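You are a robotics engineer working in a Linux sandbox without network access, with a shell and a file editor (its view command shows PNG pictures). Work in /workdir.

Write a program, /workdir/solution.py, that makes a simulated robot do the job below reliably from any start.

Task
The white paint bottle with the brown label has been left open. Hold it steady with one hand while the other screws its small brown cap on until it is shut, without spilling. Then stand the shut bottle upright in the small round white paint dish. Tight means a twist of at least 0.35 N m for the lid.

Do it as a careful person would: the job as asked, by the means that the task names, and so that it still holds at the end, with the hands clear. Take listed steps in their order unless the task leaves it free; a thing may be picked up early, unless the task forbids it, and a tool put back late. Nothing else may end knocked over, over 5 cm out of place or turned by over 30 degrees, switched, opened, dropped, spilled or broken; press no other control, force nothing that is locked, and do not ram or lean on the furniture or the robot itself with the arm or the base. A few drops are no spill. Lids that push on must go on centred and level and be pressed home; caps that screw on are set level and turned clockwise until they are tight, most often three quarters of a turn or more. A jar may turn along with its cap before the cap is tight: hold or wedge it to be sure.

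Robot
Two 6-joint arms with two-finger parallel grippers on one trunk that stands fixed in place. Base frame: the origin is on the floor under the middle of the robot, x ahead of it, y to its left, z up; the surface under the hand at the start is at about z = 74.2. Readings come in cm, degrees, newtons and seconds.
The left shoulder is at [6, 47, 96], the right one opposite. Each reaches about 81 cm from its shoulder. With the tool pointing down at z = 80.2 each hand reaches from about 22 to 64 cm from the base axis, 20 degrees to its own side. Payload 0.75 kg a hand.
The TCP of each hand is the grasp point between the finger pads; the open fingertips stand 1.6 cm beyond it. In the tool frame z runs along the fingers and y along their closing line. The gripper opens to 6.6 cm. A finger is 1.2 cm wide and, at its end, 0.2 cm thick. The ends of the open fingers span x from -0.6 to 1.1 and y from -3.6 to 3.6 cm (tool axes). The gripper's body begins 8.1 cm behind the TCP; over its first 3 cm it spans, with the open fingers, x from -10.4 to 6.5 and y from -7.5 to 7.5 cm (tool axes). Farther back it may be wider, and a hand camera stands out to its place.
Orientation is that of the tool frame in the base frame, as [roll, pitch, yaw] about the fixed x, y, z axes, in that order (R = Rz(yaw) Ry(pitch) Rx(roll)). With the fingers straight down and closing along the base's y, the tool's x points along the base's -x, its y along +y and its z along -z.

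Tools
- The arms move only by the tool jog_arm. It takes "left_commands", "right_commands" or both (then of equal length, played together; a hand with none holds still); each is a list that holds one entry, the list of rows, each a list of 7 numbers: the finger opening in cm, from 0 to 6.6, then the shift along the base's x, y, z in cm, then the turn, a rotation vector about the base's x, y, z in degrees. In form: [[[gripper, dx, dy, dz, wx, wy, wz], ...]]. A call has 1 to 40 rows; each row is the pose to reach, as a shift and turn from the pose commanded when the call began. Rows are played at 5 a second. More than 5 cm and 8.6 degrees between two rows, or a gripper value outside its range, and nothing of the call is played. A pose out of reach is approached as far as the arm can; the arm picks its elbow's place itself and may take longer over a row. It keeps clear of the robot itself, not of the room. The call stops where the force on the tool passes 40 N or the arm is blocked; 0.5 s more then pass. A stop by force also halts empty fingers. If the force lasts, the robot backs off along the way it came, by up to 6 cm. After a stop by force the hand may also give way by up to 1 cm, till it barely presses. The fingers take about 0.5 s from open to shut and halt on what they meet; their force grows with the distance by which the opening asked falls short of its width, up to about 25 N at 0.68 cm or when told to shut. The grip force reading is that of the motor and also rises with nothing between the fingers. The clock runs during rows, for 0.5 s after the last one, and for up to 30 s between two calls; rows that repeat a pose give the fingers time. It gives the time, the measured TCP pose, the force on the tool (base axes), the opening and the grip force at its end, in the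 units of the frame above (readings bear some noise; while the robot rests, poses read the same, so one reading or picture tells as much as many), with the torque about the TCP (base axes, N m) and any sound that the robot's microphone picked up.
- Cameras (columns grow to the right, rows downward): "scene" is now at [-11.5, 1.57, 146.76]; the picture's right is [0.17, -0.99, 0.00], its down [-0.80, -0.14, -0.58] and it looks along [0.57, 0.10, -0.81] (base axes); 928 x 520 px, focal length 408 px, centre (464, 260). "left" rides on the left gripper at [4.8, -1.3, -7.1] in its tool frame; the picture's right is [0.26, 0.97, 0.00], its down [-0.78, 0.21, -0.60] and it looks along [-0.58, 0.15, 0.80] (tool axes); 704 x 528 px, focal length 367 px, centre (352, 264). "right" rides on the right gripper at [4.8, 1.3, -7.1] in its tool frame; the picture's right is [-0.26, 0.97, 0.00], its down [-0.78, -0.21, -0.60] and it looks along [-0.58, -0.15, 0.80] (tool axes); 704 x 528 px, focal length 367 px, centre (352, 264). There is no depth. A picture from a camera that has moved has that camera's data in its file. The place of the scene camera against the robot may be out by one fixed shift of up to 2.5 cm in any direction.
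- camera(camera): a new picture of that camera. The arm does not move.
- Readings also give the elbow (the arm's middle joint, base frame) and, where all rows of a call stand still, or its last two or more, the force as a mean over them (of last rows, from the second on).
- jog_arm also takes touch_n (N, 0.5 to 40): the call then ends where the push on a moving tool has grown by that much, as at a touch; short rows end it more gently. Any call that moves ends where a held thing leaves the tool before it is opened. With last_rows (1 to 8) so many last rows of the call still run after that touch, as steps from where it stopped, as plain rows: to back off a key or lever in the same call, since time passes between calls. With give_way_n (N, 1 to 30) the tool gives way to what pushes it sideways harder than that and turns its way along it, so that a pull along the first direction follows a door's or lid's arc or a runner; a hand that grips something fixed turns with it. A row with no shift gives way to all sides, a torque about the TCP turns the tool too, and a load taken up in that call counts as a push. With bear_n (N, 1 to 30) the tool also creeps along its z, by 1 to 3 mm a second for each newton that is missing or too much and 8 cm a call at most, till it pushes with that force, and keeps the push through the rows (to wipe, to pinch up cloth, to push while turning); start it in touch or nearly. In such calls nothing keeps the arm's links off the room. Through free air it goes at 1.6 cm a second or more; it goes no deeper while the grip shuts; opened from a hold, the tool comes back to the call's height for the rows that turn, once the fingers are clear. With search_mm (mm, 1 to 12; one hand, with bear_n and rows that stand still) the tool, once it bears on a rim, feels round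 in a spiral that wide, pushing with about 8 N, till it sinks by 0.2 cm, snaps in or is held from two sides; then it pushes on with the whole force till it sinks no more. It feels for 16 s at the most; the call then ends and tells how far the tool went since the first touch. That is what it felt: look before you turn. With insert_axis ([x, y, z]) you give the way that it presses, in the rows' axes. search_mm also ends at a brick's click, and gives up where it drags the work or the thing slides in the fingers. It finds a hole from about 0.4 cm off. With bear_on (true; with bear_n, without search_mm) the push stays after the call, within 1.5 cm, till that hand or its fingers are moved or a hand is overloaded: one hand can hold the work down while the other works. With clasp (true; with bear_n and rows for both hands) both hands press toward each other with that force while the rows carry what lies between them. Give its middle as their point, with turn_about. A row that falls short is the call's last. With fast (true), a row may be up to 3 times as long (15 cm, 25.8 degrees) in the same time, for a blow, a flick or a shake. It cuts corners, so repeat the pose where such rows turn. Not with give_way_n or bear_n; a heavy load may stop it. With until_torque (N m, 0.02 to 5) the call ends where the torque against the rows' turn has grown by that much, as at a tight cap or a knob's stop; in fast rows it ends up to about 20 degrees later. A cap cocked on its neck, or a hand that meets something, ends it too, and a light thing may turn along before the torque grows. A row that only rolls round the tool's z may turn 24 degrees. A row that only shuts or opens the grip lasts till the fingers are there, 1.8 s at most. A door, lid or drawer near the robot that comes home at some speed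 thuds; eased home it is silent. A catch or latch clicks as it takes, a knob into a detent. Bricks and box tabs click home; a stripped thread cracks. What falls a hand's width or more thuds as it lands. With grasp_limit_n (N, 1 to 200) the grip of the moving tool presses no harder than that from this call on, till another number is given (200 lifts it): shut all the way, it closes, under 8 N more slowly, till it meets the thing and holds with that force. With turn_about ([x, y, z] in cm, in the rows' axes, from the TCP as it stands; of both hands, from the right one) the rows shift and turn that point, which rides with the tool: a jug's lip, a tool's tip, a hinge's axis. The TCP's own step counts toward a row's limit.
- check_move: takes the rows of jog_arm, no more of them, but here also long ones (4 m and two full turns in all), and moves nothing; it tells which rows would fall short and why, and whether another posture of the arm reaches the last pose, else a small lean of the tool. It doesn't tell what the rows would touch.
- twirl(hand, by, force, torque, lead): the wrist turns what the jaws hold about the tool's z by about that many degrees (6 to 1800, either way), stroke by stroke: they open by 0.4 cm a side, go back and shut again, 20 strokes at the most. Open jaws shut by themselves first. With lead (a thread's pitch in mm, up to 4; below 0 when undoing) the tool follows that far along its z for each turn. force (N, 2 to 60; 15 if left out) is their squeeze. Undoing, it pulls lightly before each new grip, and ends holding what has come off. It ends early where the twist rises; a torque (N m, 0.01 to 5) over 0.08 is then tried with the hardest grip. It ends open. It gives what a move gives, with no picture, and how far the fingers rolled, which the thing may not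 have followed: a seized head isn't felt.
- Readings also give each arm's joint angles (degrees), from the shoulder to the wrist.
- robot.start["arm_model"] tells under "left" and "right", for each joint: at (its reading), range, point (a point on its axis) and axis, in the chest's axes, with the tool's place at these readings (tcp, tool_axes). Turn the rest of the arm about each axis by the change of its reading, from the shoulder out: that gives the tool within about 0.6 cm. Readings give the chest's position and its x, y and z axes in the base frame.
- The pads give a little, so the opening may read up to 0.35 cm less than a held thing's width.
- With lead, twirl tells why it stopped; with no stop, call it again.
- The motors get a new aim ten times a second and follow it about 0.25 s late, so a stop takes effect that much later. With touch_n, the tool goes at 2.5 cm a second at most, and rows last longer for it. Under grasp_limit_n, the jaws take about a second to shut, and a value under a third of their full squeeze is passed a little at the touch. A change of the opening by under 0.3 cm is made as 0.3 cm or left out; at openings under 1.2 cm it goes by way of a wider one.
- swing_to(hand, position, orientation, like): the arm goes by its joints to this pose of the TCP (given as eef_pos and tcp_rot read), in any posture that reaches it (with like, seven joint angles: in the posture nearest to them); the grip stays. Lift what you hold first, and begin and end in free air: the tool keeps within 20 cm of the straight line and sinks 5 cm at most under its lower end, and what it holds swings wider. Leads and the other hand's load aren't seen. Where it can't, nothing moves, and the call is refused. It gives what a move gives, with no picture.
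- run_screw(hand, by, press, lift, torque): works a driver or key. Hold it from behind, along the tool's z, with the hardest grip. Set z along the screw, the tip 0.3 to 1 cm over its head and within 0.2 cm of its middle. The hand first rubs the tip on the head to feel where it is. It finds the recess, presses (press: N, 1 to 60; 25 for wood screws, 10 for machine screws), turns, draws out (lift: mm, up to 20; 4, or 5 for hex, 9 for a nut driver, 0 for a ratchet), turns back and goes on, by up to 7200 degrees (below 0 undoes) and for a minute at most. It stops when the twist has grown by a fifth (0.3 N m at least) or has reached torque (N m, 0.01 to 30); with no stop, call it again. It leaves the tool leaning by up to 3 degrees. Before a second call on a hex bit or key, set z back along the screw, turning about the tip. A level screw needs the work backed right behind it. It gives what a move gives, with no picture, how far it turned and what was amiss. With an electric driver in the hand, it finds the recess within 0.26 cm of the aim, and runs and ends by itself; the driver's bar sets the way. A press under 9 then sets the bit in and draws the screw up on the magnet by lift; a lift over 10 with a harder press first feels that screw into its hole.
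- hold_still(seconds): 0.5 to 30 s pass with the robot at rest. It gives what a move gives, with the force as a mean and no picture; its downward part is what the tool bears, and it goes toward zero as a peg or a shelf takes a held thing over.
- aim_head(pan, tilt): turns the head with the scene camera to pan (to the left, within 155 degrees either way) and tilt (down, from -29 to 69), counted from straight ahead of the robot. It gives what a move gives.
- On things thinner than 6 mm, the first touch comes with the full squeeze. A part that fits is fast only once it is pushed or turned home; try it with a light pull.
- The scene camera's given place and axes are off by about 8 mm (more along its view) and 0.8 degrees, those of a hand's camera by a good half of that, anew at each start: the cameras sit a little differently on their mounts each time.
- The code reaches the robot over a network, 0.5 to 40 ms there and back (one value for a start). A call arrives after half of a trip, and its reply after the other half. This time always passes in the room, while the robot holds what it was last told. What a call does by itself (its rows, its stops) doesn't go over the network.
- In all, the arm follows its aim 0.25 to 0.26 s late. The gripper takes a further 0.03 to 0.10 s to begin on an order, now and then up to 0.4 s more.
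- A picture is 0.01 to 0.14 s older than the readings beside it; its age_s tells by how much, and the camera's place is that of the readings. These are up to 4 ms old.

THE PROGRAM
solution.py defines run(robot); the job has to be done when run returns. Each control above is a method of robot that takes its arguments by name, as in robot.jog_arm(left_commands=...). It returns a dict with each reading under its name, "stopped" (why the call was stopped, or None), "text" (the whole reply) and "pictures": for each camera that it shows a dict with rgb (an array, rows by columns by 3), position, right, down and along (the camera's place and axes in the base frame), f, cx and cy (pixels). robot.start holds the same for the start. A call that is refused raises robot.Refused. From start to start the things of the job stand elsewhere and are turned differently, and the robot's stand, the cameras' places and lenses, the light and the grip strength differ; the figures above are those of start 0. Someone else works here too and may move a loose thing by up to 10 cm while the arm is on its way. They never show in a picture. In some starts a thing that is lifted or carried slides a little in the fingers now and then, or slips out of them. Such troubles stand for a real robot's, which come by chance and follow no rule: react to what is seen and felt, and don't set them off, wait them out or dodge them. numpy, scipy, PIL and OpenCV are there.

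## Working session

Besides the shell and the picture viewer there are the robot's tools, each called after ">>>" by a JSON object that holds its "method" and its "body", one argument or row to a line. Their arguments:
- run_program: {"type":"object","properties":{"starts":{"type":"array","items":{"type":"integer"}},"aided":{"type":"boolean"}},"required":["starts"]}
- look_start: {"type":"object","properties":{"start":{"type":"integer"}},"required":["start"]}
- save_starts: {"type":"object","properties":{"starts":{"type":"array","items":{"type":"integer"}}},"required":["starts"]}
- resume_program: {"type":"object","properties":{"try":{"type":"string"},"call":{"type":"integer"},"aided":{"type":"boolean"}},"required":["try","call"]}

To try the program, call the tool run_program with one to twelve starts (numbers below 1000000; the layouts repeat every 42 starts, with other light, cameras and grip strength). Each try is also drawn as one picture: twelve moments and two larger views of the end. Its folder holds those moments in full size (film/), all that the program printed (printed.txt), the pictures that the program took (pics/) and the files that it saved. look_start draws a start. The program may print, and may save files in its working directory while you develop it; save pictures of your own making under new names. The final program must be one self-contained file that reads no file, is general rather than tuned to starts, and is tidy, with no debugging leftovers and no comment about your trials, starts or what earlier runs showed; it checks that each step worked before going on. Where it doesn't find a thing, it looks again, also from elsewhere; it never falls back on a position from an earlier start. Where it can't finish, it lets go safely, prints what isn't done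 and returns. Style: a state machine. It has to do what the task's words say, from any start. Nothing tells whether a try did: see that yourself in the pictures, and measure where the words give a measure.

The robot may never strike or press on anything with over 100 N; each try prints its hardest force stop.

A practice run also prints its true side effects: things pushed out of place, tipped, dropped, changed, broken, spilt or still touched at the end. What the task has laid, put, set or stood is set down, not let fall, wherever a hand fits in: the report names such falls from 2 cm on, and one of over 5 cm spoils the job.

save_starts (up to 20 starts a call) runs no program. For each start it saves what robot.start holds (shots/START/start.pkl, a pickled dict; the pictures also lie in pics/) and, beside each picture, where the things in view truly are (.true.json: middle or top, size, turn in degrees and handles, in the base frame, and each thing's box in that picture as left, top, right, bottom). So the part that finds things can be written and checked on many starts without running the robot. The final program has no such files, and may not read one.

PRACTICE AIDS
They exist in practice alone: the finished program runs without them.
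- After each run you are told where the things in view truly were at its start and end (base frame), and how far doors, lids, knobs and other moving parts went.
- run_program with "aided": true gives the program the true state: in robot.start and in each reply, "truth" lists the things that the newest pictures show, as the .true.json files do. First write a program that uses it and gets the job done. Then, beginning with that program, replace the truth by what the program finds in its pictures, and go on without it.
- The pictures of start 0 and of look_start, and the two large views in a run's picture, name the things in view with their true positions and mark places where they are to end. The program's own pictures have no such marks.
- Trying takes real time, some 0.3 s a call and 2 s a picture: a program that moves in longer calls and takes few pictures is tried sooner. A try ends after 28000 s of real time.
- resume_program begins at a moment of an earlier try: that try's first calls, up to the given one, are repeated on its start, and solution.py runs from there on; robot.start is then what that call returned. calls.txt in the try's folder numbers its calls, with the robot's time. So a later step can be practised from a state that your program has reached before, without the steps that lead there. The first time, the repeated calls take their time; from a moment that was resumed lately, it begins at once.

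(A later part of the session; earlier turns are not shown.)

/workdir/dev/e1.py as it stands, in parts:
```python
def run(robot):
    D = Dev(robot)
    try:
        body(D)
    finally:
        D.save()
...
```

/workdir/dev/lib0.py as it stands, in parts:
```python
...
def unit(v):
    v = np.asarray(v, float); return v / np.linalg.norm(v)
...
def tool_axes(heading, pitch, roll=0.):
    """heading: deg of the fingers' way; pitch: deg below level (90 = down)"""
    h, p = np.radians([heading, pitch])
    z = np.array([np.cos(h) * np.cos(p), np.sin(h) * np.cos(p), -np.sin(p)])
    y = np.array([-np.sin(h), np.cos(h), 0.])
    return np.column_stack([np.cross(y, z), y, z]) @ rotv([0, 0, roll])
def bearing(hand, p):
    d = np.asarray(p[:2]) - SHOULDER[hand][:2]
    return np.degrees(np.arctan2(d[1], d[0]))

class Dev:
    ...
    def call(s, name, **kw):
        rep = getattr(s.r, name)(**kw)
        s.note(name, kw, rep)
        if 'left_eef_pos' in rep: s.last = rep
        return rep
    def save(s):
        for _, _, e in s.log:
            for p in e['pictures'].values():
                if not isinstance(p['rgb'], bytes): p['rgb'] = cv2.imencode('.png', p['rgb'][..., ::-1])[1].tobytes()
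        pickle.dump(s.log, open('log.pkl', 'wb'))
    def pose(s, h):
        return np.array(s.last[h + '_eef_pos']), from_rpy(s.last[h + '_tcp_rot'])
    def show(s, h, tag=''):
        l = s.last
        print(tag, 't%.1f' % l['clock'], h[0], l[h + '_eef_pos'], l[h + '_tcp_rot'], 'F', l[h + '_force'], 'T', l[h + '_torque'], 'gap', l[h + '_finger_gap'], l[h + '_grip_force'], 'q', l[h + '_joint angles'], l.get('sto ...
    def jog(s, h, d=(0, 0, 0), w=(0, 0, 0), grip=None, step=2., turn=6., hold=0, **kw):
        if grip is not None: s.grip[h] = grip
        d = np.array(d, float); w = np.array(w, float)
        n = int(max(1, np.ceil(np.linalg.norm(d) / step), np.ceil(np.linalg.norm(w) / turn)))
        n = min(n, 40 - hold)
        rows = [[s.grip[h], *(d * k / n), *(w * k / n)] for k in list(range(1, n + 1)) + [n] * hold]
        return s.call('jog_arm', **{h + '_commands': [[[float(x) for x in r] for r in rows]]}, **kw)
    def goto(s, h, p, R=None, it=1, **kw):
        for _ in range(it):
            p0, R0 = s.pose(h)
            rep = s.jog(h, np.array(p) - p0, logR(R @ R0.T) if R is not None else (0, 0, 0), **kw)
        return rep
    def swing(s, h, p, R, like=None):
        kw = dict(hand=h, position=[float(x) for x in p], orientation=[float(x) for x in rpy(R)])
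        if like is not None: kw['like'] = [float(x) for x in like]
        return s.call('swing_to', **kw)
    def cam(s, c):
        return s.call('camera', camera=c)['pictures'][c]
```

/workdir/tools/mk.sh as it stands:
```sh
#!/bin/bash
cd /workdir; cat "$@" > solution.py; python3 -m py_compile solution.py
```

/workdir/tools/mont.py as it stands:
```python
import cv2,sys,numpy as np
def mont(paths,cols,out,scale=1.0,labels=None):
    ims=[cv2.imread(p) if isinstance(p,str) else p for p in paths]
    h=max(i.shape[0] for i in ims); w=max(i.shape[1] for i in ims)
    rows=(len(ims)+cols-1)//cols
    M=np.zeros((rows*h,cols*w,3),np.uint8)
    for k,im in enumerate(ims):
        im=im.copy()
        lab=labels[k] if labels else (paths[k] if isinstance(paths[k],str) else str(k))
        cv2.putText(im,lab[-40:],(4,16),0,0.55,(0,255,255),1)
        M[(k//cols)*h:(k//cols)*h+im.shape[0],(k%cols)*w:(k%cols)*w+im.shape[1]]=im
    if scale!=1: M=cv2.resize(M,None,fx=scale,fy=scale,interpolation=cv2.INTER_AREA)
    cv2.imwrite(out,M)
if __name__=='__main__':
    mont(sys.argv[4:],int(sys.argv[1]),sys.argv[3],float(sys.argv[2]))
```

View /workdir/view/a.png

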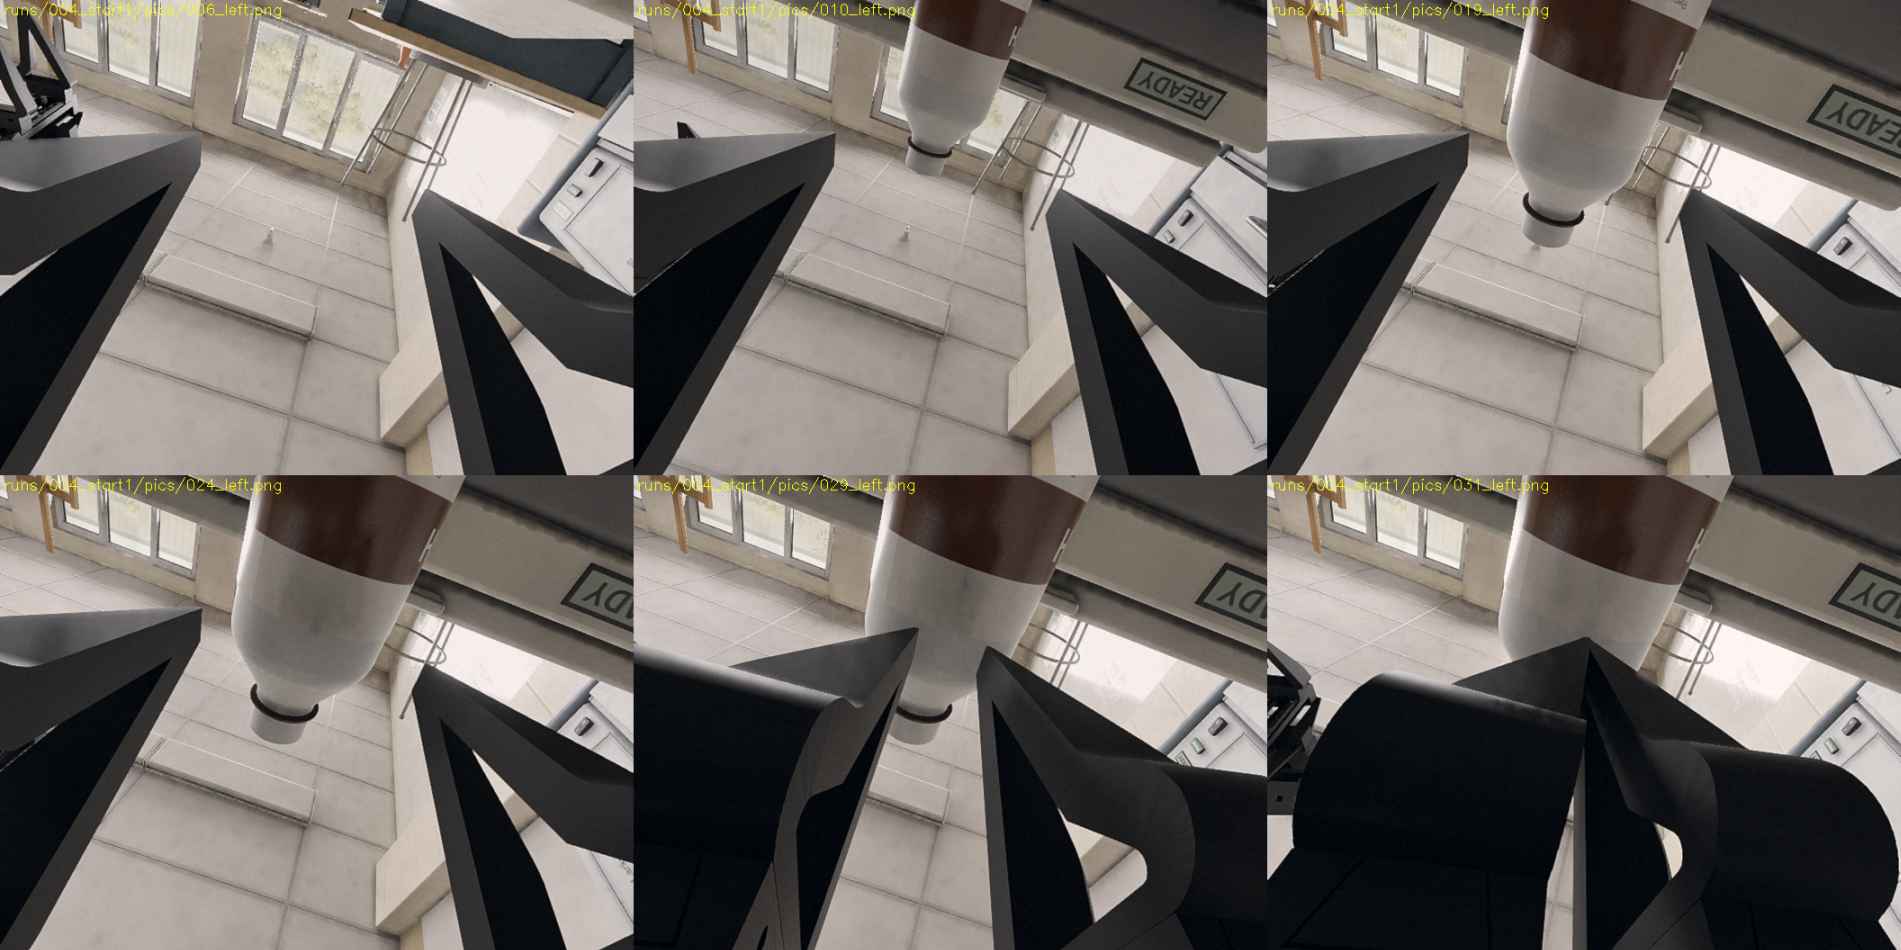

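```bash
cd /workdir && cat > tools/ut.py <<'E'
import pickle,cv2,numpy as np,sys,glob
from scipy.spatial.transform import Rotation as Rot
from scipy.optimize import least_squares
from mont import mont
np.set_printoptions(precision=2,suppress=True,linewidth=200)
def load(run):
    if not run.startswith('runs'): run=glob.glob(f'/workdir/runs/{run}*')[0]
    L=pickle.load(open(run+'/log.pkl','rb'))
    for _,_,e in L:
        for p in e['pictures'].values():
            p['rgb']=cv2.imdecode(np.frombuffer(p['rgb'],np.uint8),1)[...,::-1].copy()
    return L
def pics(L):
    last=None
    for i,(n,kw,e) in enumerate(L):
        if 'left_eef_pos' in e: last=e
        for c,p in e['pictures'].items():
            yield i,c,p,last,e
def rotv(w): return Rot.from_rotvec(np.asarray(w,float),degrees=True).as_matrix()
def logR(R): return Rot.from_matrix(R).as_rotvec(degrees=True)
def from_rpy(a): return Rot.from_euler('xyz', a, degrees=True).as_matrix()
def camR(p):
    R=np.column_stack([p['right'],p['down'],p['along']]); u,_,v=np.linalg.svd(R); return u@v
def manhattan(p,yaw=45.,draw=False):
    g=cv2.cvtColor(p['rgb'],cv2.COLOR_RGB2GRAY)
    S=cv2.createLineSegmentDetector().detect(g)[0][:,0]
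    Ln=np.hypot(S[:,0]-S[:,2],S[:,1]-S[:,3]); S=S[Ln>22]; Ln=Ln[Ln>22]
    c=np.array([p['cx']-.5,p['cy']-.5])
    a=np.c_[(S[:,:2]-c)/p['f'],np.ones(len(S))]; b=np.c_[(S[:,2:]-c)/p['f'],np.ones(len(S))]
    n=np.cross(a,b); n/=np.linalg.norm(n,axis=1)[:,None]
    R=camR(p); n=n@R.T
    D=rotv([0,0,yaw])
    g=np.arange(-7,7.1,1.0); W=np.stack(np.meshgrid(g,g,g),-1).reshape(-1,3)
    Rs=Rot.from_rotvec(W,degrees=True).as_matrix()
    e=np.abs(np.einsum('wij,nj,ik->wnk',Rs,n,D,optimize=True)).min(2)
    sc=(np.exp(-(e/np.radians(.7))**2)*np.minimum(Ln,120)).sum(1); w=W[sc.argmax()]
    for s in (.7,.4,.25):
        f=lambda w:(lambda E:E[np.arange(len(E)),np.abs(E).argmin(1)])(np.degrees(n@rotv(w).T@D))*np.minimum(Ln,120)/60
        w=least_squares(f,w,loss='arctan',f_scale=s).x
    E=np.degrees(n@rotv(w).T@D); k=np.abs(E).argmin(1); ok=np.abs(E).min(1)<.5
    if draw:
        im=p['rgb'][...,::-1].copy()
        for s,kk,o in zip(S,k,ok): cv2.line(im,tuple(s[:2].astype(int)),tuple(s[2:].astype(int)),[(0,0,255),(0,255,0),(255,0,0)][kk] if o else (0,255,255),1)
        return w,[int(Ln[ok&(k==j)].sum()) for j in range(3)],im
    return w,[int(Ln[ok&(k==j)].sum()) for j in range(3)]
E
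cat > tools/t1.py <<'E'
from ut import *
L=load(sys.argv[1])
for i,c,p,l,e in pics(L):
    w,n=manhattan(p)
    if c!='scene':
        R=from_rpy(l[c+'_tcp_rot']); print(i,c,w,'tool',R.T@w,n,l[c+'_joint angles'],p['f'])
    else: print(i,c,w,n)
E
python3 tools/t1.py 004
cat > tools/t2.py <<'E'
from ut import *
for s in range(12):
    d=pickle.load(open(f'shots/{s}/start.pkl','rb'))
    print(s,*[(c[0],manhattan(p)) for c,p in d['pictures'].items()], d['pictures']['left']['f'])
E
python3 tools/t2.py | sed 's/array//g'
```

```text
0 scene [ 0.97  0.13 -0.29] [1247, 2798, 983]
0 right [ 0.05  2.05 -0.1 ] tool [-0.05  2.05  0.08] [1247, 1461, 655] [39.1, 1.5, 0.0, 83.9, 0.0, 95.1, 39.0] 367.0
0 left [ 0.57 -0.07  3.33] tool [-0.54 -0.03 -3.34] [1579, 1691, 285] [53.2, 23.4, 0.0, 66.1, 0.0, 91.4, 53.2] 367.0
2 scene [ 0.96  0.19 -0.27] [1392, 2570, 924]
5 scene [ 0.96  0.13 -0.26] [1337, 2996, 1349]
6 left [-1.77  2.68  0.19] tool [-0.05  0.12 -3.21] [4667, 1779, 1736] [54.6, 14.5, 0.0, 130.2, 0.1, -52.3, 0.0] 367.0
10 left [-1.8   2.65 -0.01] tool [ 0.01  0.05 -3.2 ] [5065, 1642, 1090] [54.9, 42.2, 0.0, 126.5, 0.1, -78.6, -0.2] 367.0
14 left [-1.66  2.67 -0.06] tool [ 0.06  0.21 -3.14] [4944, 993, 1469] [54.7, 43.9, 0.0, 117.9, 0.3, -71.8, -0.1] 367.0
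18 left [-1.66  2.7  -0.01] tool [ 0.04  0.2  -3.16] [4534, 1021, 1302] [54.8, 46.9, 0.0, 108.4, 0.0, -64.8, -0.1] 367.0
22 left [-1.78  2.66  0.01] tool [-0.01  0.08 -3.2 ] [4446, 1076, 985] [54.8, 48.4, 0.0, 103.6, 0.0, -61.8, 0.0] 367.0
23 scene [ 1.    0.18 -0.27] [1575, 2822, 1270]
25 left [-1.78  2.6  -0.01] tool [ 0.01  0.05 -3.15] [4202, 501, 1020] [54.8, 48.4, 0.0, 103.5, 0.0, -61.8, 0.0] 367.0
27 left [-1.78  2.65 -0.03] tool [ 0.04  0.07 -3.19] [3145, 508, 1120] [54.8, 48.5, 0.0, 103.5, 0.0, -61.8, 0.0] 367.0
29 left [-1.78  2.69  0.06] tool [-0.06  0.09 -3.22] [2876, 555, 865] [54.8, 48.5, 0.0, 103.5, 0.0, -61.8, 0.0] 367.0
31 left [-1.76  2.68  0.04] tool [-0.04  0.11 -3.21] [4901, 1071, 1228] [54.8, 48.5, 0.0, 103.5, 0.0, -61.8, 0.0] 367.0
0 ('s', (([-0.55,  0.41,  0.18]), [725, 3727, 1357])) ('r', (([ 2.21, -1.93, -1.98]), [2804, 1524, 134])) ('l', (([ 1.28, -1.51, -1.04]), [1253, 2002, 524])) 367.0
1 ('s', (([ 0.97,  0.13, -0.29]), [1247, 2798, 983])) ('r', (([ 0.05,  2.05, -0.1 ]), [1247, 1461, 655])) ('l', (([ 0.57, -0.07,  3.33]), [1579, 1691, 285])) 367.0
2 ('s', (([ 0.46,  0.42, -0.02]), [2266, 3703, 1935])) ('r', (([ 2.61, -0.77, -2.13]), [2177, 1122, 175])) ('l', (([ 0.06, -0.33, -0.86]), [1406, 1626, 481])) 367.0
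3 ('s', (([0.06, 0.78, 0.55]), [1677, 2297, 1989])) ('r', (([-1.4 ,  1.08,  4.05]), [2424, 547, 292])) ('l', (([ 1.01, -1.92, -0.76]), [1755, 2206, 940])) 367.0
4 ('s', (([ 0.08, -0.37, -0.59]), [1564, 3486, 1293])) ('r', (([-1.86, -5.02,  1.41]), [2716, 1418, 796])) ('l', (([-1.85,  2.82,  1.65]), [1043, 1296, 478])) 367.0
5 ('s', (([-0.61,  0.49, -0.43]), [1355, 2603, 726])) ('r', (([1.83, 1.6 , 0.85]), [2799, 1357, 76])) ('l', (([-1.35,  0.06, -0.65]), [926, 1838, 556])) 367.0
6 ('s', (([0.42, 0.21, 0.31]), [2567, 3954, 2176])) ('r', (([ 0.18, -1.04,  3.03]), [2003, 1334, 429])) ('l', (([1.21, 0.56, 1.45]), [1251, 1920, 246])) 367.0
7 ('s', (([-0.47,  0.1 ,  0.99]), [2417, 2813, 2330])) ('r', (([ 2.46, -0.9 , -1.67]), [1912, 1225, 238])) ('l', (([-0.9 , -0.07,  1.45]), [1179, 1529, 211])) 367.0
8 ('s', (([-0.31,  0.61,  1.02]), [985, 3940, 1244])) ('r', (([1.72, 0.53, 3.36]), [2048, 1458, 150])) ('l', (([ 3.17, -5.76, -0.06]), [1196, 2404, 654])) 367.0
9 ('s', (([-0.06,  0.51, -0.27]), [2993, 3553, 1741])) ('r', (([ 1.46, -0.55,  1.19]), [2061, 1532, 354])) ('l', (([ 2.54, -2.27,  0.37]), [934, 1742, 602])) 367.0
10 ('s', (([-0.37,  0.32, -0.32]), [1363, 4455, 1523])) ('r', (([0.68, 3.4 , 2.98]), [2615, 923, 137])) ('l', (([-0.35,  0.04,  1.88]), [1634, 1475, 567])) 367.0
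11 ('s', (([0.5 , 0.08, 0.63]), [1526, 2625, 1415])) ('r', (([ 0.34, -0.29, -1.06]), [2252, 1656, 592])) ('l', (([ 1.81, -1.36, -2.49]), [1486, 1764, 1113])) 367.0
```

```bash
cd /workdir && cat > tools/t3.py <<'E'
from ut import *
L=load('004')
ims=[]
for i,c,p,l,e in pics(L):
    if i not in (10,14,22): continue
    w,_=manhattan(p); R=rotv(w)@camR(p); C=p['position']
    b=np.array([44.3,-7.2,0]); u=b-C; u[2]=0; print(np.linalg.norm(u)); u/=np.linalg.norm(u); v=np.cross(u,[0,0,1])
    s=50
    A,Z=np.meshgrid(np.arange(-5*s,5*s)/s,93-np.arange(15*s)/s)
    P=(b+A[...,None]*v+Z[...,None]*np.array([0,0,1])-C)@R
    im=cv2.remap(p['rgb'][...,::-1].copy(),(p['cx']-.5+p['f']*P[...,0]/P[...,2]).astype('f4'),(p['cy']-.5+p['f']*P[...,1]/P[...,2]).astype('f4'),cv2.INTER_CUBIC)
    for z in range(79,93): cv2.line(im,(0,(93-z)*s),(30,(93-z)*s),(0,255,0)); cv2.putText(im,str(z),(30,(93-z)*s),0,.4,(0,255,0))
    for a in range(-5,5): cv2.line(im,((a+5)*s,0),((a+5)*s,30),(0,255,0))
    ims.append(im)
mont(ims,3,'view/a.png')
E
python3 tools/t3.py
```

```text
22.95766538653266
18.923258176117553
13.010753244912454
```

View /workdir/view/a.png

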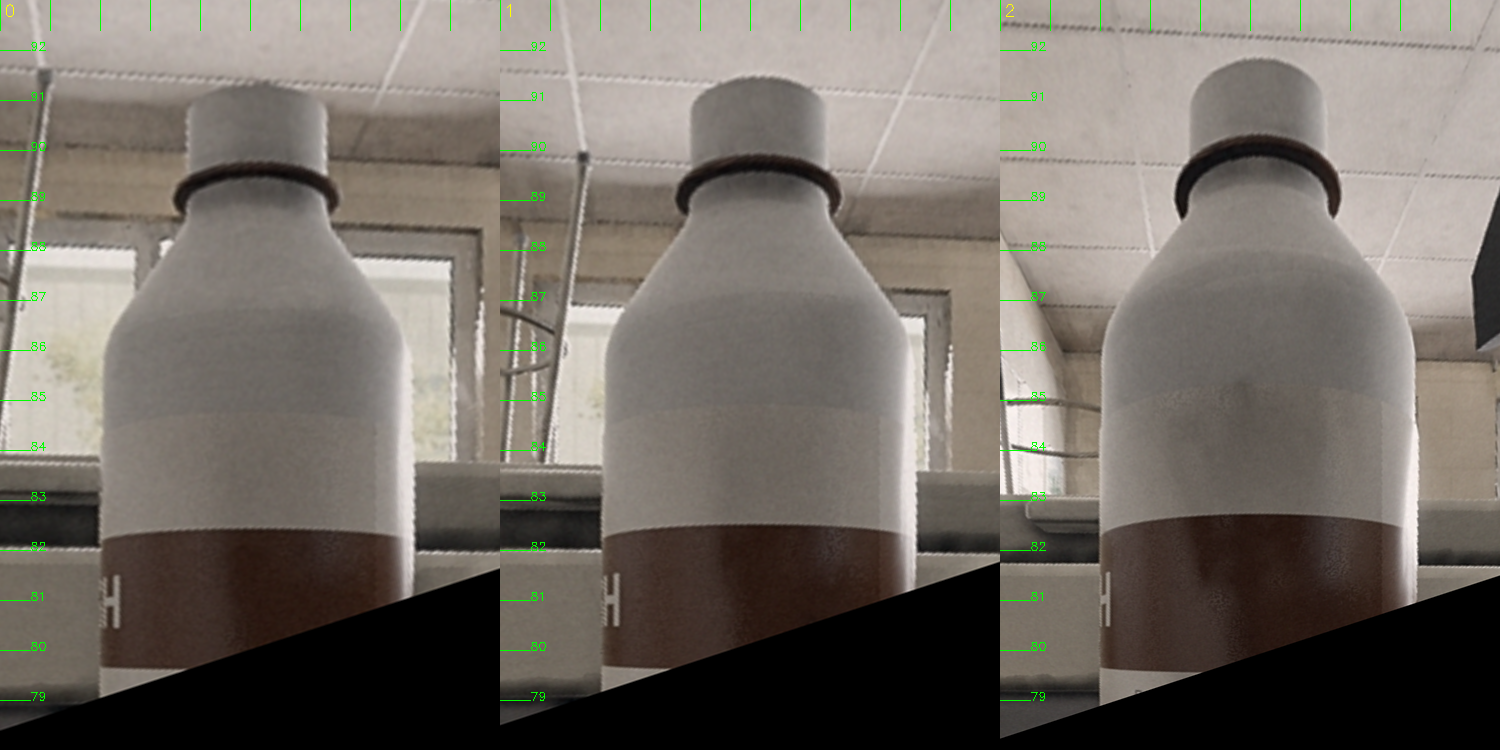

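```bash
cd /workdir && cat >> dev/lib0.py <<'E'
import warnings; warnings.filterwarnings('ignore')
from scipy.optimize import least_squares
np.set_printoptions(precision=2, suppress=True, linewidth=200)
def camR(p):
    R=np.column_stack([p['right'],p['down'],p['along']]); u,_,v=np.linalg.svd(R); return u@v
def manhattan(p,yaw=45.):
    g=cv2.cvtColor(np.ascontiguousarray(p['rgb']),cv2.COLOR_RGB2GRAY)
    S=cv2.createLineSegmentDetector().detect(g)[0][:,0]
    Ln=np.hypot(S[:,0]-S[:,2],S[:,1]-S[:,3]); S=S[Ln>22]; Ln=Ln[Ln>22]
    c=np.array([p['cx']-.5,p['cy']-.5])
    a=np.c_[(S[:,:2]-c)/p['f'],np.ones(len(S))]; b=np.c_[(S[:,2:]-c)/p['f'],np.ones(len(S))]
    n=np.cross(a,b); n/=np.linalg.norm(n,axis=1)[:,None]
    R=camR(p); n=n@R.T
    D=rotv([0,0,yaw])
    g=np.arange(-7,7.1,1.0); W=np.stack(np.meshgrid(g,g,g),-1).reshape(-1,3)
    Rs=Rot.from_rotvec(W,degrees=True).as_matrix()
    e=np.abs(np.einsum('wij,nj,ik->wnk',Rs,n,D,optimize=True)).min(2)
    sc=(np.exp(-(e/np.radians(.7))**2)*np.minimum(Ln,120)).sum(1); w=W[sc.argmax()]
    for s in (.7,.4,.25):
        f=lambda w:(lambda E:E[np.arange(len(E)),np.abs(E).argmin(1)])(np.degrees(n@rotv(w).T@D))*np.minimum(Ln,120)/60
        w=least_squares(f,w,loss='arctan',f_scale=s).x
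    return w
def tool_err(D, h):
    p = D.cam(h); w = manhattan(p); e = D.pose(h)[1].T @ w
    print('err', h, e); return rotv(e)
def tr(D, n): return np.array(D.truth[n]['centre'])
def tshow(D, tag=''):
    print(tag, *[(n[:5], D.truth[n]['centre'], D.truth[n]['yaw'], D.truth[n]['tilt']) for n in ('sepia wash bottle', 'lid')])
def run(robot):
    D = Dev(robot)
    try:
        body(D)
    finally:
        D.save()
def heading_vec(hd): return np.array([np.cos(np.radians(hd)), np.sin(np.radians(hd)), 0])
E
cat > dev/e2.py <<'E'
B = 'sepia wash bottle'
def body(D):
    EL = tool_err(D, 'left'); ER = tool_err(D, 'right')
    b = tr(D, B); c = tr(D, 'lid')
    D.swing('right', (30, -35, 105), tool_axes(bearing('right', (30, -35)), 90))
    R = tool_axes(bearing('left', c), 55)
    z = R[:, 2]
    D.swing('left', c - 12 * z + [0, 0, 12], R @ EL.T)
    D.goto('left', c - 10 * z, R @ EL.T, it=2); D.show('left')
    EL = tool_err(D, 'left')
    D.goto('left', c - 4 * z, R @ EL.T, it=2); D.show('left'); D.cam('left')
    D.goto('left', c - .8 * z + [0, 0, .3], R @ EL.T, it=2); D.show('left'); D.cam('left'); tshow(D)
    D.jog('left', grip=0, hold=3); D.show('left'); D.cam('left'); tshow(D)
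    D.jog('left', (0, 0, 21)); D.show('left'); D.cam('left'); tshow(D)
    R = tool_axes(bearing('left', b), 55)
    for k in range(3):
        d = b + [0, 0, 8.4 + .8 + 1.5] - tr(D, 'lid')
        D.goto('left', D.pose('left')[0] + d, R @ EL.T); D.show('left'); tshow(D)
    D.cam('left'); D.cam('scene')
    for k in range(9):
        d = tr(D, B) - tr(D, 'lid'); d[2] = -.3
        D.jog('left', d); D.show('left'); tshow(D)
    D.cam('left')
    D.jog('left', grip=5, hold=3); D.show('left'); tshow(D); D.cam('left')
    D.jog('left', -6 * R[:, 2], grip=6.6); D.show('left'); tshow(D); D.cam('left')
E
tools/mk.sh dev/lib0.py dev/e2.py
```

```text
(no output)
```

>>> {"method": "run_program", "body": {
  "starts": [1],
  "aided": true
}}

```text
start 1: the program ran to its end; ended at 27 s after 36 calls; force stops 0; side effects: none; picture: runs/005_start1/film.png
truly, at the start (base frame, cm): sepia wash bottle middle [44.3, -7.2, 82.6], turned 82.0 degrees; paint dish middle [30.1, -13.9, 75.4], turned 178.0 degrees; flatbed scanner scan button middle [40.4, -26.3, 83.5], slid to -0.0 (shut 0.0, open 0.2); lid middle [54.4, 9.2, 75.0], turned -45.0 degrees; scanner lid middle [67.8, -28.2, 85.0], turned to -0.0 degrees (shut 0.0, open 80.0)
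truly, at the end (base frame, cm): sepia wash bottle middle [44.3, -7.2, 82.6], turned 82.0 degrees; paint dish middle [30.1, -13.9, 75.4], turned 178.0 degrees; lid middle [44.3, -7.2, 90.8], turned -61.0 degrees; flatbed scanner scan button middle [40.4, -26.3, 83.5], slid to -0.0 (shut 0.0, open 0.2); scanner lid middle [67.8, -28.2, 85.0], turned to -0.0 degrees (shut 0.0, open 80.0)
truly, parts that move: flatbed scanner scan button slides from 0 (shut) to 2 (open) mm: -0 at the start, -0 to -0 on the way, -0 at the end; scanner lid turns from 0 (shut) to 80 (open) degrees: -0 at the start, -0 to -0 on the way, -0 at the end
[-0.09, -0.08, -0.02] gap 3.24 30.1 q [54.8, 43.6, 0.0, 53.7, 0.0, 48.5, -3.3] None
 ('sepia', [44.3, -7.2, 82.6], 82.0, 0) ('lid', [44.3, -7.1, 92.3], -58.0, 1)
 t19.1 l [43.99, -6.99, 93.16] [177.9, 34.2, 121.4] F [-6.8, 13.3, 0.4] T [0.32, 0.28, -0.03] gap 3.24 30.3 q [54.9, 43.7, 0.0, 53.7, -0.1, 48.3, -3.1] None
 ('sepia', [44.3, -7.2, 82.6], 82.0, 0) ('lid', [44.2, -7.2, 92.1], -58.0, 1)
 t19.8 l [44.04, -7.08, 92.99] [177.9, 34.3, 121.4] F [-7.5, 11.2, 1.1] T [0.33, 0.26, -0.04] gap 3.24 30.8 q [54.9, 44.0, 0.0, 53.7, -0.1, 48.0, -3.1] None
 ('sepia', [44.3, -7.2, 82.6], 82.0, 0) ('lid', [44.2, -7.3, 92.0], -58.0, 1)
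 t20.6 l [44.14, -7.2, 93.02] [177.8, 34.8, 121.4] F [3.2, -5.5, 6.1] T [0.33, 0.16, 0.05] gap 3.24 29.1 q [54.9, 44.0, 0.0, 53.7, -0.1, 47.5, -3.1] None
 ('sepia', [44.3, -7.2, 82.6], 82.0, 0) ('lid', [44.3, -7.4, 92.0], -58.0, 1)
 t21.3 l [44.2, -7.31, 92.87] [177.9, 35.3, 121.3] F [12.7, -19.4, 11.1] T [0.49, 0.26, 0.05] gap 3.24 30.2 q [54.9, 44.0, 0.0, 54.3, 0.1, 46.4, -3.2] None
 ('sepia', [44.3, -7.3, 82.6], 82.0, 1) ('lid', [44.4, -7.5, 91.8], -58.0, 0)
 t22.0 l [44.1, -7.17, 92.8] [177.9, 35.6, 121.3] F [12.7, -19.7, 11.2] T [0.44, 0.28, 0.03] gap 3.24 29.9 q [54.8, 43.4, 0.0, 55.5, 0.1, 45.5, -3.3] None
 ('sepia', [44.3, -7.2, 82.6], 82.0, 0) ('lid', [44.3, -7.4, 91.8], -58.0, 0)
 t22.7 l [44.07, -7.08, 92.85] [177.9, 36.1, 121.4] F [14.1, -20.8, 13.0] T [0.41, 0.29, 0.06] gap 3.24 29.7 q [54.8, 42.8, 0.0, 56.7, 0.2, 44.3, -3.3] None
 ('sepia', [44.2, -7.2, 82.6], 82.0, 0) ('lid', [44.3, -7.3, 91.8], -58.0, 1)
 t23.4 l [44.05, -7.04, 92.85] [177.9, 36.4, 121.3] F [13.1, -21.4, 14.3] T [0.37, 0.31, 0.0] gap 3.24 30.8 q [54.8, 42.5, 0.0, 57.4, 0.3, 43.7, -3.3] None
 ('sepia', [44.2, -7.2, 82.6], 82.0, 0) ('lid', [44.2, -7.2, 91.8], -58.0, 1)
 t24.1 l [44.06, -7.05, 92.85] [177.9, 36.8, 121.4] F [13.4, -19.9, 14.0] T [0.42, 0.31, 0.03] gap 3.24 30.4 q [54.8, 42.3, 0.0, 57.9, 0.3, 43.0, -3.4] None
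 ('sepia', [44.2, -7.2, 82.6], 82.0, 0) ('lid', [44.3, -7.3, 91.8], -58.0, 1)
 t25.6 l [43.96, -6.66, 91.58] [178.0, 35.4, 121.3] F [2.4, -3.5, 5.0] T [-0.21, -0.25, 0.0] gap 5.04 0.1 q [54.6, 42.9, 0.0, 58.7, 0.5, 43.0, -3.7] None
 ('sepia', [44.3, -7.2, 82.6], 82.0, 0) ('lid', [44.3, -7.2, 90.8], -61.0, 0)
 t27.0 l [42.04, -3.89, 94.1] [178.0, 33.4, 121.3] F [13.8, -20.2, -0.2] T [-0.35, -0.17, 0.0] gap 6.6 0.2 q [54.6, 34.9, 0.0, 67.5, 0.3, 44.2, -3.7] None
 ('sepia', [44.3, -7.2, 82.6], 82.0, 0) ('lid', [44.3, -7.2, 90.8], -61.0, 0)
```

```bash
cd /workdir && head -26 runs/005_start1/printed.txt | cut -c1-170; ls runs/005_start1/pics/*left.png; python3 tools/mont.py 3 0.8 view/a.png $(ls runs/005_start1/pics/*left.png | tail -9)
```

```text
err left [-0.63 -0.1  -3.34]
err right [0.01 2.03 0.11]
 t5.8 l [49.68, 13.27, 82.6] [178.1, 34.5, 138.2] F [-12.6, 10.8, 2.6] T [-0.2, -0.17, 0.07] gap 6.6 0.0 q [37.5, 31.8, 0.0, 98.3, 2.1, 15.4, -5.7] None
err left [-0.1   0.17 -2.96]
 t7.6 l [52.67, 10.49, 78.24] [177.9, 35.5, 138.5] F [-9.0, 8.7, 4.9] T [0.16, 0.41, 0.02] gap 6.6 0.0 q [38.0, 42.9, 0.0, 87.4, -0.2, 14.3, -2.7] None
 t9.3 l [54.09, 9.21, 76.09] [178.2, 35.2, 138.2] F [-17.5, 12.6, 8.0] T [-0.17, -0.27, 0.1] gap 6.6 0.1 q [38.1, 48.5, 0.0, 80.8, 1.3, 15.5, -4.3] None
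 ('sepia', [44.3, -7.2, 82.6], 82.0, 0) ('lid', [54.4, 9.2, 75.0], -45.0, 0)
 t10.8 l [54.47, 9.63, 76.07] [178.1, 35.1, 138.7] F [-6.9, 5.4, 6.1] T [0.37, 0.24, 0.01] gap 3.24 30.9 q [37.6, 48.6, 0.0, 80.5, 0.8, 15.7, -3.9] None
 ('sepia', [44.3, -7.2, 82.6], 82.0, 0) ('lid', [54.7, 9.5, 75.0], -44.0, 1)
 t13.5 l [54.5, 9.45, 94.23] [178.1, 32.6, 138.5] F [-1.6, 3.1, -8.3] T [-0.25, -0.2, 0.0] gap 3.24 30.2 q [37.7, 33.1, 0.0, 70.1, 0.2, 44.2, -3.3] None
 ('sepia', [44.3, -7.2, 82.6], 82.0, 0) ('lid', [54.7, 9.3, 93.2], -43.0, 4)
 t16.1 l [44.28, -7.08, 96.74] [177.9, 37.2, 122.0] F [-17.0, 24.2, -5.8] T [-0.36, -0.11, 0.08] gap 3.24 30.6 q [54.7, 41.2, 0.0, 52.6, -0.1, 49.0, -2.6] None
 ('sepia', [44.3, -7.2, 82.6], 82.0, 0) ('lid', [44.5, -7.3, 95.7], -57.0, 2)
 t17.0 l [44.11, -7.13, 95.04] [178.2, 35.9, 121.6] F [3.2, -5.7, 6.5] T [0.37, 0.19, 0.04] gap 3.24 30.1 q [54.8, 42.4, 0.0, 53.3, 0.4, 48.4, -3.3] None
 ('sepia', [44.3, -7.2, 82.6], 82.0, 0) ('lid', [44.3, -7.3, 94.0], -58.0, 0)
 t17.7 l [44.15, -6.98, 94.05] [177.7, 35.0, 121.3] F [-7.6, 11.3, 0.7] T [-0.28, -0.16, -0.02] gap 3.24 30.4 q [54.8, 43.0, 0.0, 53.8, 0.0, 48.2, -3.3] None
 ('sepia', [44.3, -7.2, 82.6], 82.0, 0) ('lid', [44.3, -7.1, 93.0], -58.0, 1)
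 t18.4 l [44.08, -6.89, 93.32] [177.8, 34.2, 121.3] F [-14.6, 22.2, -2.2] T [-0.09, -0.08, -0.02] gap 3.24 30.1 q [54.8, 43.6, 0.0, 53.7, 0.0, 48.5, -3.3] None
 ('sepia', [44.3, -7.2, 82.6], 82.0, 0) ('lid', [44.3, -7.1, 92.3], -58.0, 1)
 t19.1 l [43.99, -6.99, 93.16] [177.9, 34.2, 121.4] F [-6.8, 13.3, 0.4] T [0.32, 0.28, -0.03] gap 3.24 30.3 q [54.9, 43.7, 0.0, 53.7, -0.1, 48.3, -3.1] None
 ('sepia', [44.3, -7.2, 82.6], 82.0, 0) ('lid', [44.2, -7.2, 92.1], -58.0, 1)
 t19.8 l [44.04, -7.08, 92.99] [177.9, 34.3, 121.4] F [-7.5, 11.2, 1.1] T [0.33, 0.26, -0.04] gap 3.24 30.8 q [54.9, 44.0, 0.0, 53.7, -0.1, 48.0, -3.1] None
 ('sepia', [44.3, -7.2, 82.6], 82.0, 0) ('lid', [44.2, -7.3, 92.0], -58.0, 1)
 t20.6 l [44.14, -7.2, 93.02] [177.8, 34.8, 121.4] F [3.2, -5.5, 6.1] T [0.33, 0.16, 0.05] gap 3.24 29.1 q [54.9, 44.0, 0.0, 53.7, -0.1, 47.5, -3.1] None
 ('sepia', [44.3, -7.2, 82.6], 82.0, 0) ('lid', [44.3, -7.4, 92.0], -58.0, 1)
 t21.3 l [44.2, -7.31, 92.87] [177.9, 35.3, 121.3] F [12.7, -19.4, 11.1] T [0.49, 0.26, 0.05] gap 3.24 30.2 q [54.9, 44.0, 0.0, 54.3, 0.1, 46.4, -3.2] None
runs/005_start1/pics/000_left.png
runs/005_start1/pics/001_left.png
runs/005_start1/pics/008_left.png
runs/005_start1/pics/011_left.png
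runs/005_start1/pics/014_left.png
runs/005_start1/pics/017_left.png
runs/005_start1/pics/019_left.png
runs/005_start1/pics/024_left.png
runs/005_start1/pics/036_left.png
runs/005_start1/pics/038_left.png
runs/005_start1/pics/040_left.png
```

View /workdir/view/a.png

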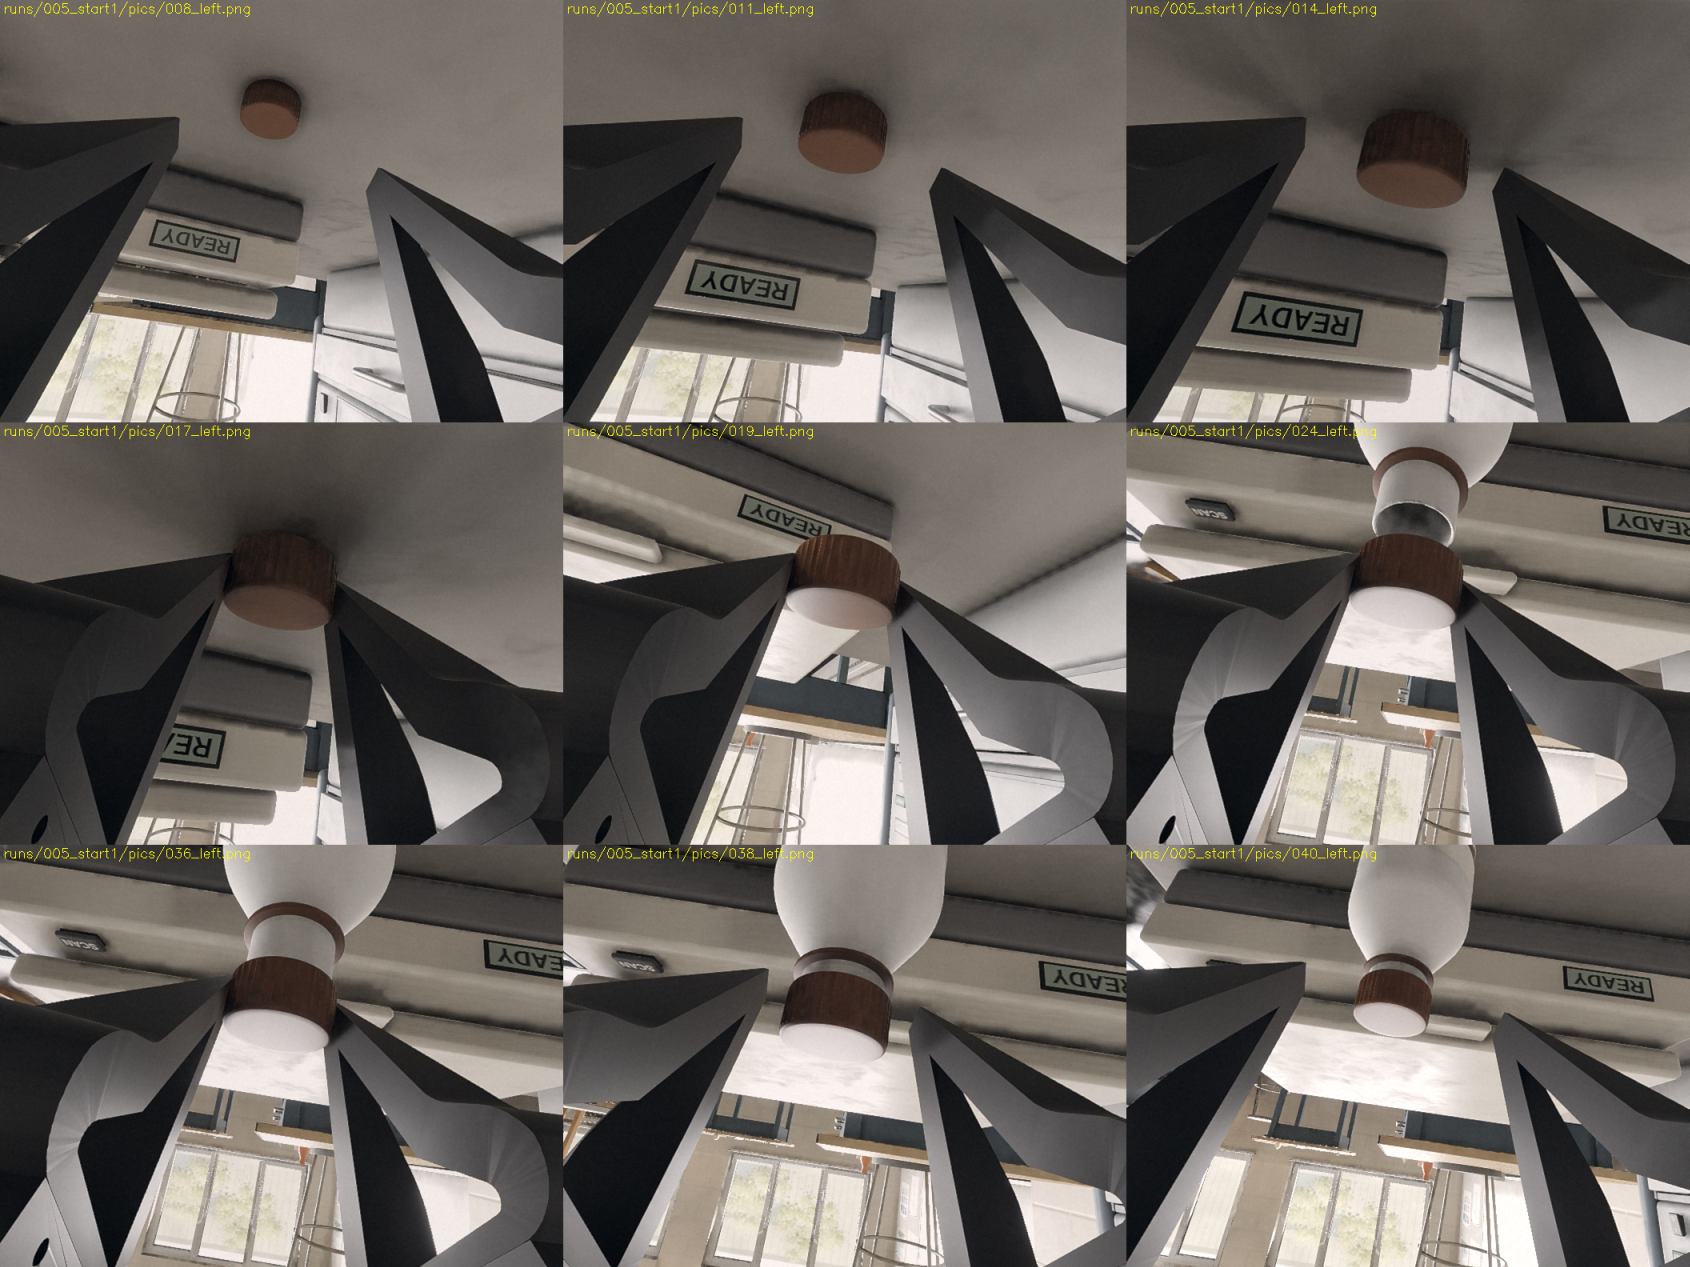

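```bash
cd /workdir && cat >> dev/lib0.py <<'E'
class Kin:
    J = [0, 1, 3, 4, 5, 6]
    def __init__(s, start, h):
        m = start['arm_model'][h]
        s.at = np.array(m['at'])[s.J]; s.rng = np.array(m['range'])[s.J]
        s.pt = np.array(m['point'])[s.J] + start['chest position']; s.ax = np.array([unit(m['axis'][j]) for j in s.J])
        s.p0 = np.array(m['tcp']) + start['chest position']
        u, _, v = np.linalg.svd(np.array(m['tool_axes']).T); s.R0 = u @ v
    def fk(s, q, jac=False):
        R = np.eye(3); t = np.zeros(3); A = []; P = []
        for a, p, d in zip(s.ax, s.pt, np.asarray(q) - s.at):
            A.append(R @ a); P.append(R @ p + t)
            Q = rotv(a * d); t = t + R @ (p - Q @ p); R = R @ Q
        p = R @ s.p0 + t
        if jac:
            A = np.array(A); return p, R @ s.R0, np.vstack([np.cross(A, p - np.array(P)).T * np.pi / 180, A.T])
        return p, R @ s.R0
    def ik(s, p, R, q):
        q = np.array(q, float)
        for _ in range(30):
            p1, R1, J = s.fk(q, True); e = np.r_[p - p1, logR(R @ R1.T)]
            if np.abs(e).max() < 1e-4: break
            q += np.clip(np.linalg.solve(J.T @ J + 1e-5 * np.eye(6), J.T @ e), -10, 10)
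        return q
E
cat > dev/e3.py <<'E'
def body(D):
    h = 'right'; K = Kin(D.r.start, h)
    q = lambda: np.array(D.last[h + '_joint angles'])[K.J]
    st = {}
    def rep(tag):
        qm = K.ik(*D.pose(h), q()); qc = K.ik(st['p'], st['R'], q())
        print('%-14s t%.1f' % (tag, D.last['clock']), 'dp', D.pose(h)[0] - st['p'], 'dq', qm - qc, 'F', D.last[h + '_force'], 'fk', (qm - q()).round(1))
    def mv(d, w=(0, 0, 0), **kw):
        D.jog(h, d, w, **kw); st['p'] = st['p'] + d; st['R'] = rotv(w) @ st['R']; rep(str(d))
    def wait(n=2, t=.5):
        for _ in range(n): D.call('hold_still', seconds=t); rep('  wait')
    D.swing('left', (25, 30, 105), tool_axes(bearing('left', (25, 30)), 90))
    st['p'] = np.array([38., -8, 98]); st['R'] = tool_axes(bearing(h, st['p']), 90)
    D.swing(h, st['p'], st['R']); rep('swing'); wait(3); wait(2, 3)
    mv((0, 0, 5)); wait(2); wait(1, 3)
    mv((0, 0, -5)); wait(2); wait(1, 3)
    for k in range(6): mv((0, 0, .2))
    wait(1, 3)
    for k in range(6): mv((0, 0, -.2))
    wait(1, 3)
    for k in range(6): mv((.15, -.12, 0))
    for k in range(6): mv((-.15, .12, 0))
    for k in range(6): mv((.12, .15, 0))
    for k in range(6): mv((-.12, -.15, 0))
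    wait(1, 10)
E
tools/mk.sh dev/lib0.py dev/e3.py
```

```text
(no output)
```

>>> {"method": "run_program", "body": {
  "starts": [1],
  "aided": true
}}

```text
start 1: the program ran to its end; ended at 70 s after 54 calls; force stops 0; side effects: none; picture: runs/006_start1/film.png
truly, at the start (base frame, cm): sepia wash bottle middle [44.3, -7.2, 82.6], turned 82.0 degrees; paint dish middle [30.1, -13.9, 75.4], turned 178.0 degrees; flatbed scanner scan button middle [40.4, -26.3, 83.5], slid to -0.0 (shut 0.0, open 0.2); lid middle [54.4, 9.2, 75.0], turned -45.0 degrees; scanner lid middle [67.8, -28.2, 85.0], turned to -0.0 degrees (shut 0.0, open 80.0)
truly, at the end (base frame, cm): sepia wash bottle middle [44.3, -7.2, 82.6], turned 82.0 degrees; paint dish middle [30.1, -13.9, 75.4], turned 178.0 degrees; flatbed scanner scan button middle [40.4, -26.3, 83.5], slid to -0.0 (shut 0.0, open 0.2); lid middle [54.4, 9.2, 75.0], turned -45.0 degrees; scanner lid middle [67.8, -28.2, 85.0], turned to -0.0 degrees (shut 0.0, open 80.0)
truly, parts that move: flatbed scanner scan button slides from 0 (shut) to 2 (open) mm: -0 at the start, -0 to -0 on the way, -0 at the end; scanner lid turns from 0 (shut) to 80 (open) degrees: -0 at the start, -0 to -0 on the way, -0 at the end
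 0.93  0.61 -0.03 -0.25 -0.29] F [-1.6, -3.1, -1.3] fk [-0.  -0.1  0.   0.1  0.  -0.1]
(-0.15, 0.12, 0) t48.4 dp [ 0.1  -0.21 -1.15] dq [-0.19  0.98  0.55 -0.12 -0.23 -0.16] F [2.9, 1.8, 2.4] fk [ 0.  -0.  -0.  -0.   0.   0.1]
(-0.15, 0.12, 0) t49.1 dp [ 0.12 -0.21 -1.17] dq [-0.21  1.02  0.53 -0.12 -0.25 -0.28] F [2.3, 0.7, 2.1] fk [ 0. -0. -0. -0. -0. -0.]
(-0.15, 0.12, 0) t49.8 dp [ 0.12 -0.2  -1.16] dq [-0.21  1.03  0.49 -0.11 -0.22 -0.27] F [-1.4, -2.6, -1.2] fk [ 0.  -0.  -0.1 -0.   0.  -0. ]
(-0.15, 0.12, 0) t50.5 dp [ 0.14 -0.24 -1.16] dq [-0.25  0.99  0.56 -0.11 -0.25 -0.32] F [-1.5, -3.6, -1.2] fk [-0.  -0.1  0.1 -0.  -0.  -0. ]
(0.12, 0.15, 0) t51.2 dp [ 0.01 -0.31 -1.03] dq [-0.19  0.54  1.06 -0.11 -0.4  -0.26] F [-10.7, -14.2, -6.1] fk [ 0.1 -0.   0.  -0.   0.   0. ]
(0.12, 0.15, 0) t51.9 dp [ 0.   -0.29 -0.7 ] dq [-0.17  0.09  1.18 -0.1  -0.58 -0.23] F [-13.8, -18.5, -6.5] fk [ 0.1 -0.1  0.  -0.   0.   0. ]
(0.12, 0.15, 0) t52.6 dp [ 0.03 -0.27 -0.65] dq [-0.18  0.17  0.96 -0.1  -0.43 -0.25] F [-13.9, -18.2, -6.8] fk [-0.   0.1 -0.1 -0.   0.1  0. ]
(0.12, 0.15, 0) t53.4 dp [ 0.02 -0.28 -0.72] dq [-0.18  0.13  1.16 -0.1  -0.59 -0.24] F [-13.6, -18.0, -6.1] fk [-0.  -0.1  0.  -0.  -0.  -0.1]
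(0.12, 0.15, 0) t54.1 dp [-0.02 -0.26 -0.7 ] dq [-0.13  0.09  1.18 -0.1  -0.58 -0.2 ] F [-14.7, -19.2, -6.2] fk [ 0.  -0.1  0.1 -0.  -0.  -0. ]
(0.12, 0.15, 0) t54.8 dp [-0.01 -0.25 -0.69] dq [-0.13  0.21  0.96 -0.1  -0.37 -0.2 ] F [-14.7, -17.6, -6.2] fk [ 0.   0.  -0.1 -0.   0.1 -0. ]
(-0.12, -0.15, 0) t55.5 dp [ 0.06 -0.13 -0.81] dq [-0.1   0.67  0.4  -0.1  -0.17 -0.17] F [6.2, 7.6, 6.1] fk [ 0.1 -0.   0.  -0.  -0.   0. ]
(-0.12, -0.15, 0) t56.2 dp [ 0.07 -0.16 -1.31] dq [-0.13  1.2   0.45 -0.1  -0.16 -0.2 ] F [9.2, 10.4, 4.0] fk [ 0.  0.  0. -0.  0. -0.]
(-0.12, -0.15, 0) t56.9 dp [ 0.04 -0.11 -1.78] dq [-0.07  1.75  0.43 -0.1  -0.18 -0.14] F [12.6, 14.7, 4.3] fk [ 0.1  0.1 -0.  -0.   0.   0. ]
(-0.12, -0.15, 0) t57.6 dp [ 0.03 -0.1  -2.19] dq [-0.06  2.25  0.38 -0.1  -0.13 -0.12] F [16.0, 19.6, 4.1] fk [ 0.1  0.1 -0.1 -0.   0.1  0.1]
(-0.12, -0.15, 0) t58.4 dp [ 0.05 -0.06 -2.43] dq [-0.05  2.58  0.3  -0.1  -0.17 -0.11] F [18.2, 19.6, 2.4] fk [ 0.   0.   0.2 -0.  -0.   0.1]
(-0.12, -0.15, 0) t59.1 dp [ 0.05 -0.07 -2.37] dq [-0.05  2.55  0.24 -0.1  -0.09 -0.12] F [17.1, 20.4, 2.4] fk [-0.  -0.1  0.1 -0.   0.   0.1]
  wait         t69.6 dp [-0.01 -0.09 -2.22] dq [-0.02  2.22  0.51 -0.1  -0.23 -0.08] F [9.3, 12.0, -0.6] fk [ 0.  -0.   0.1 -0.  -0.   0.1]
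```

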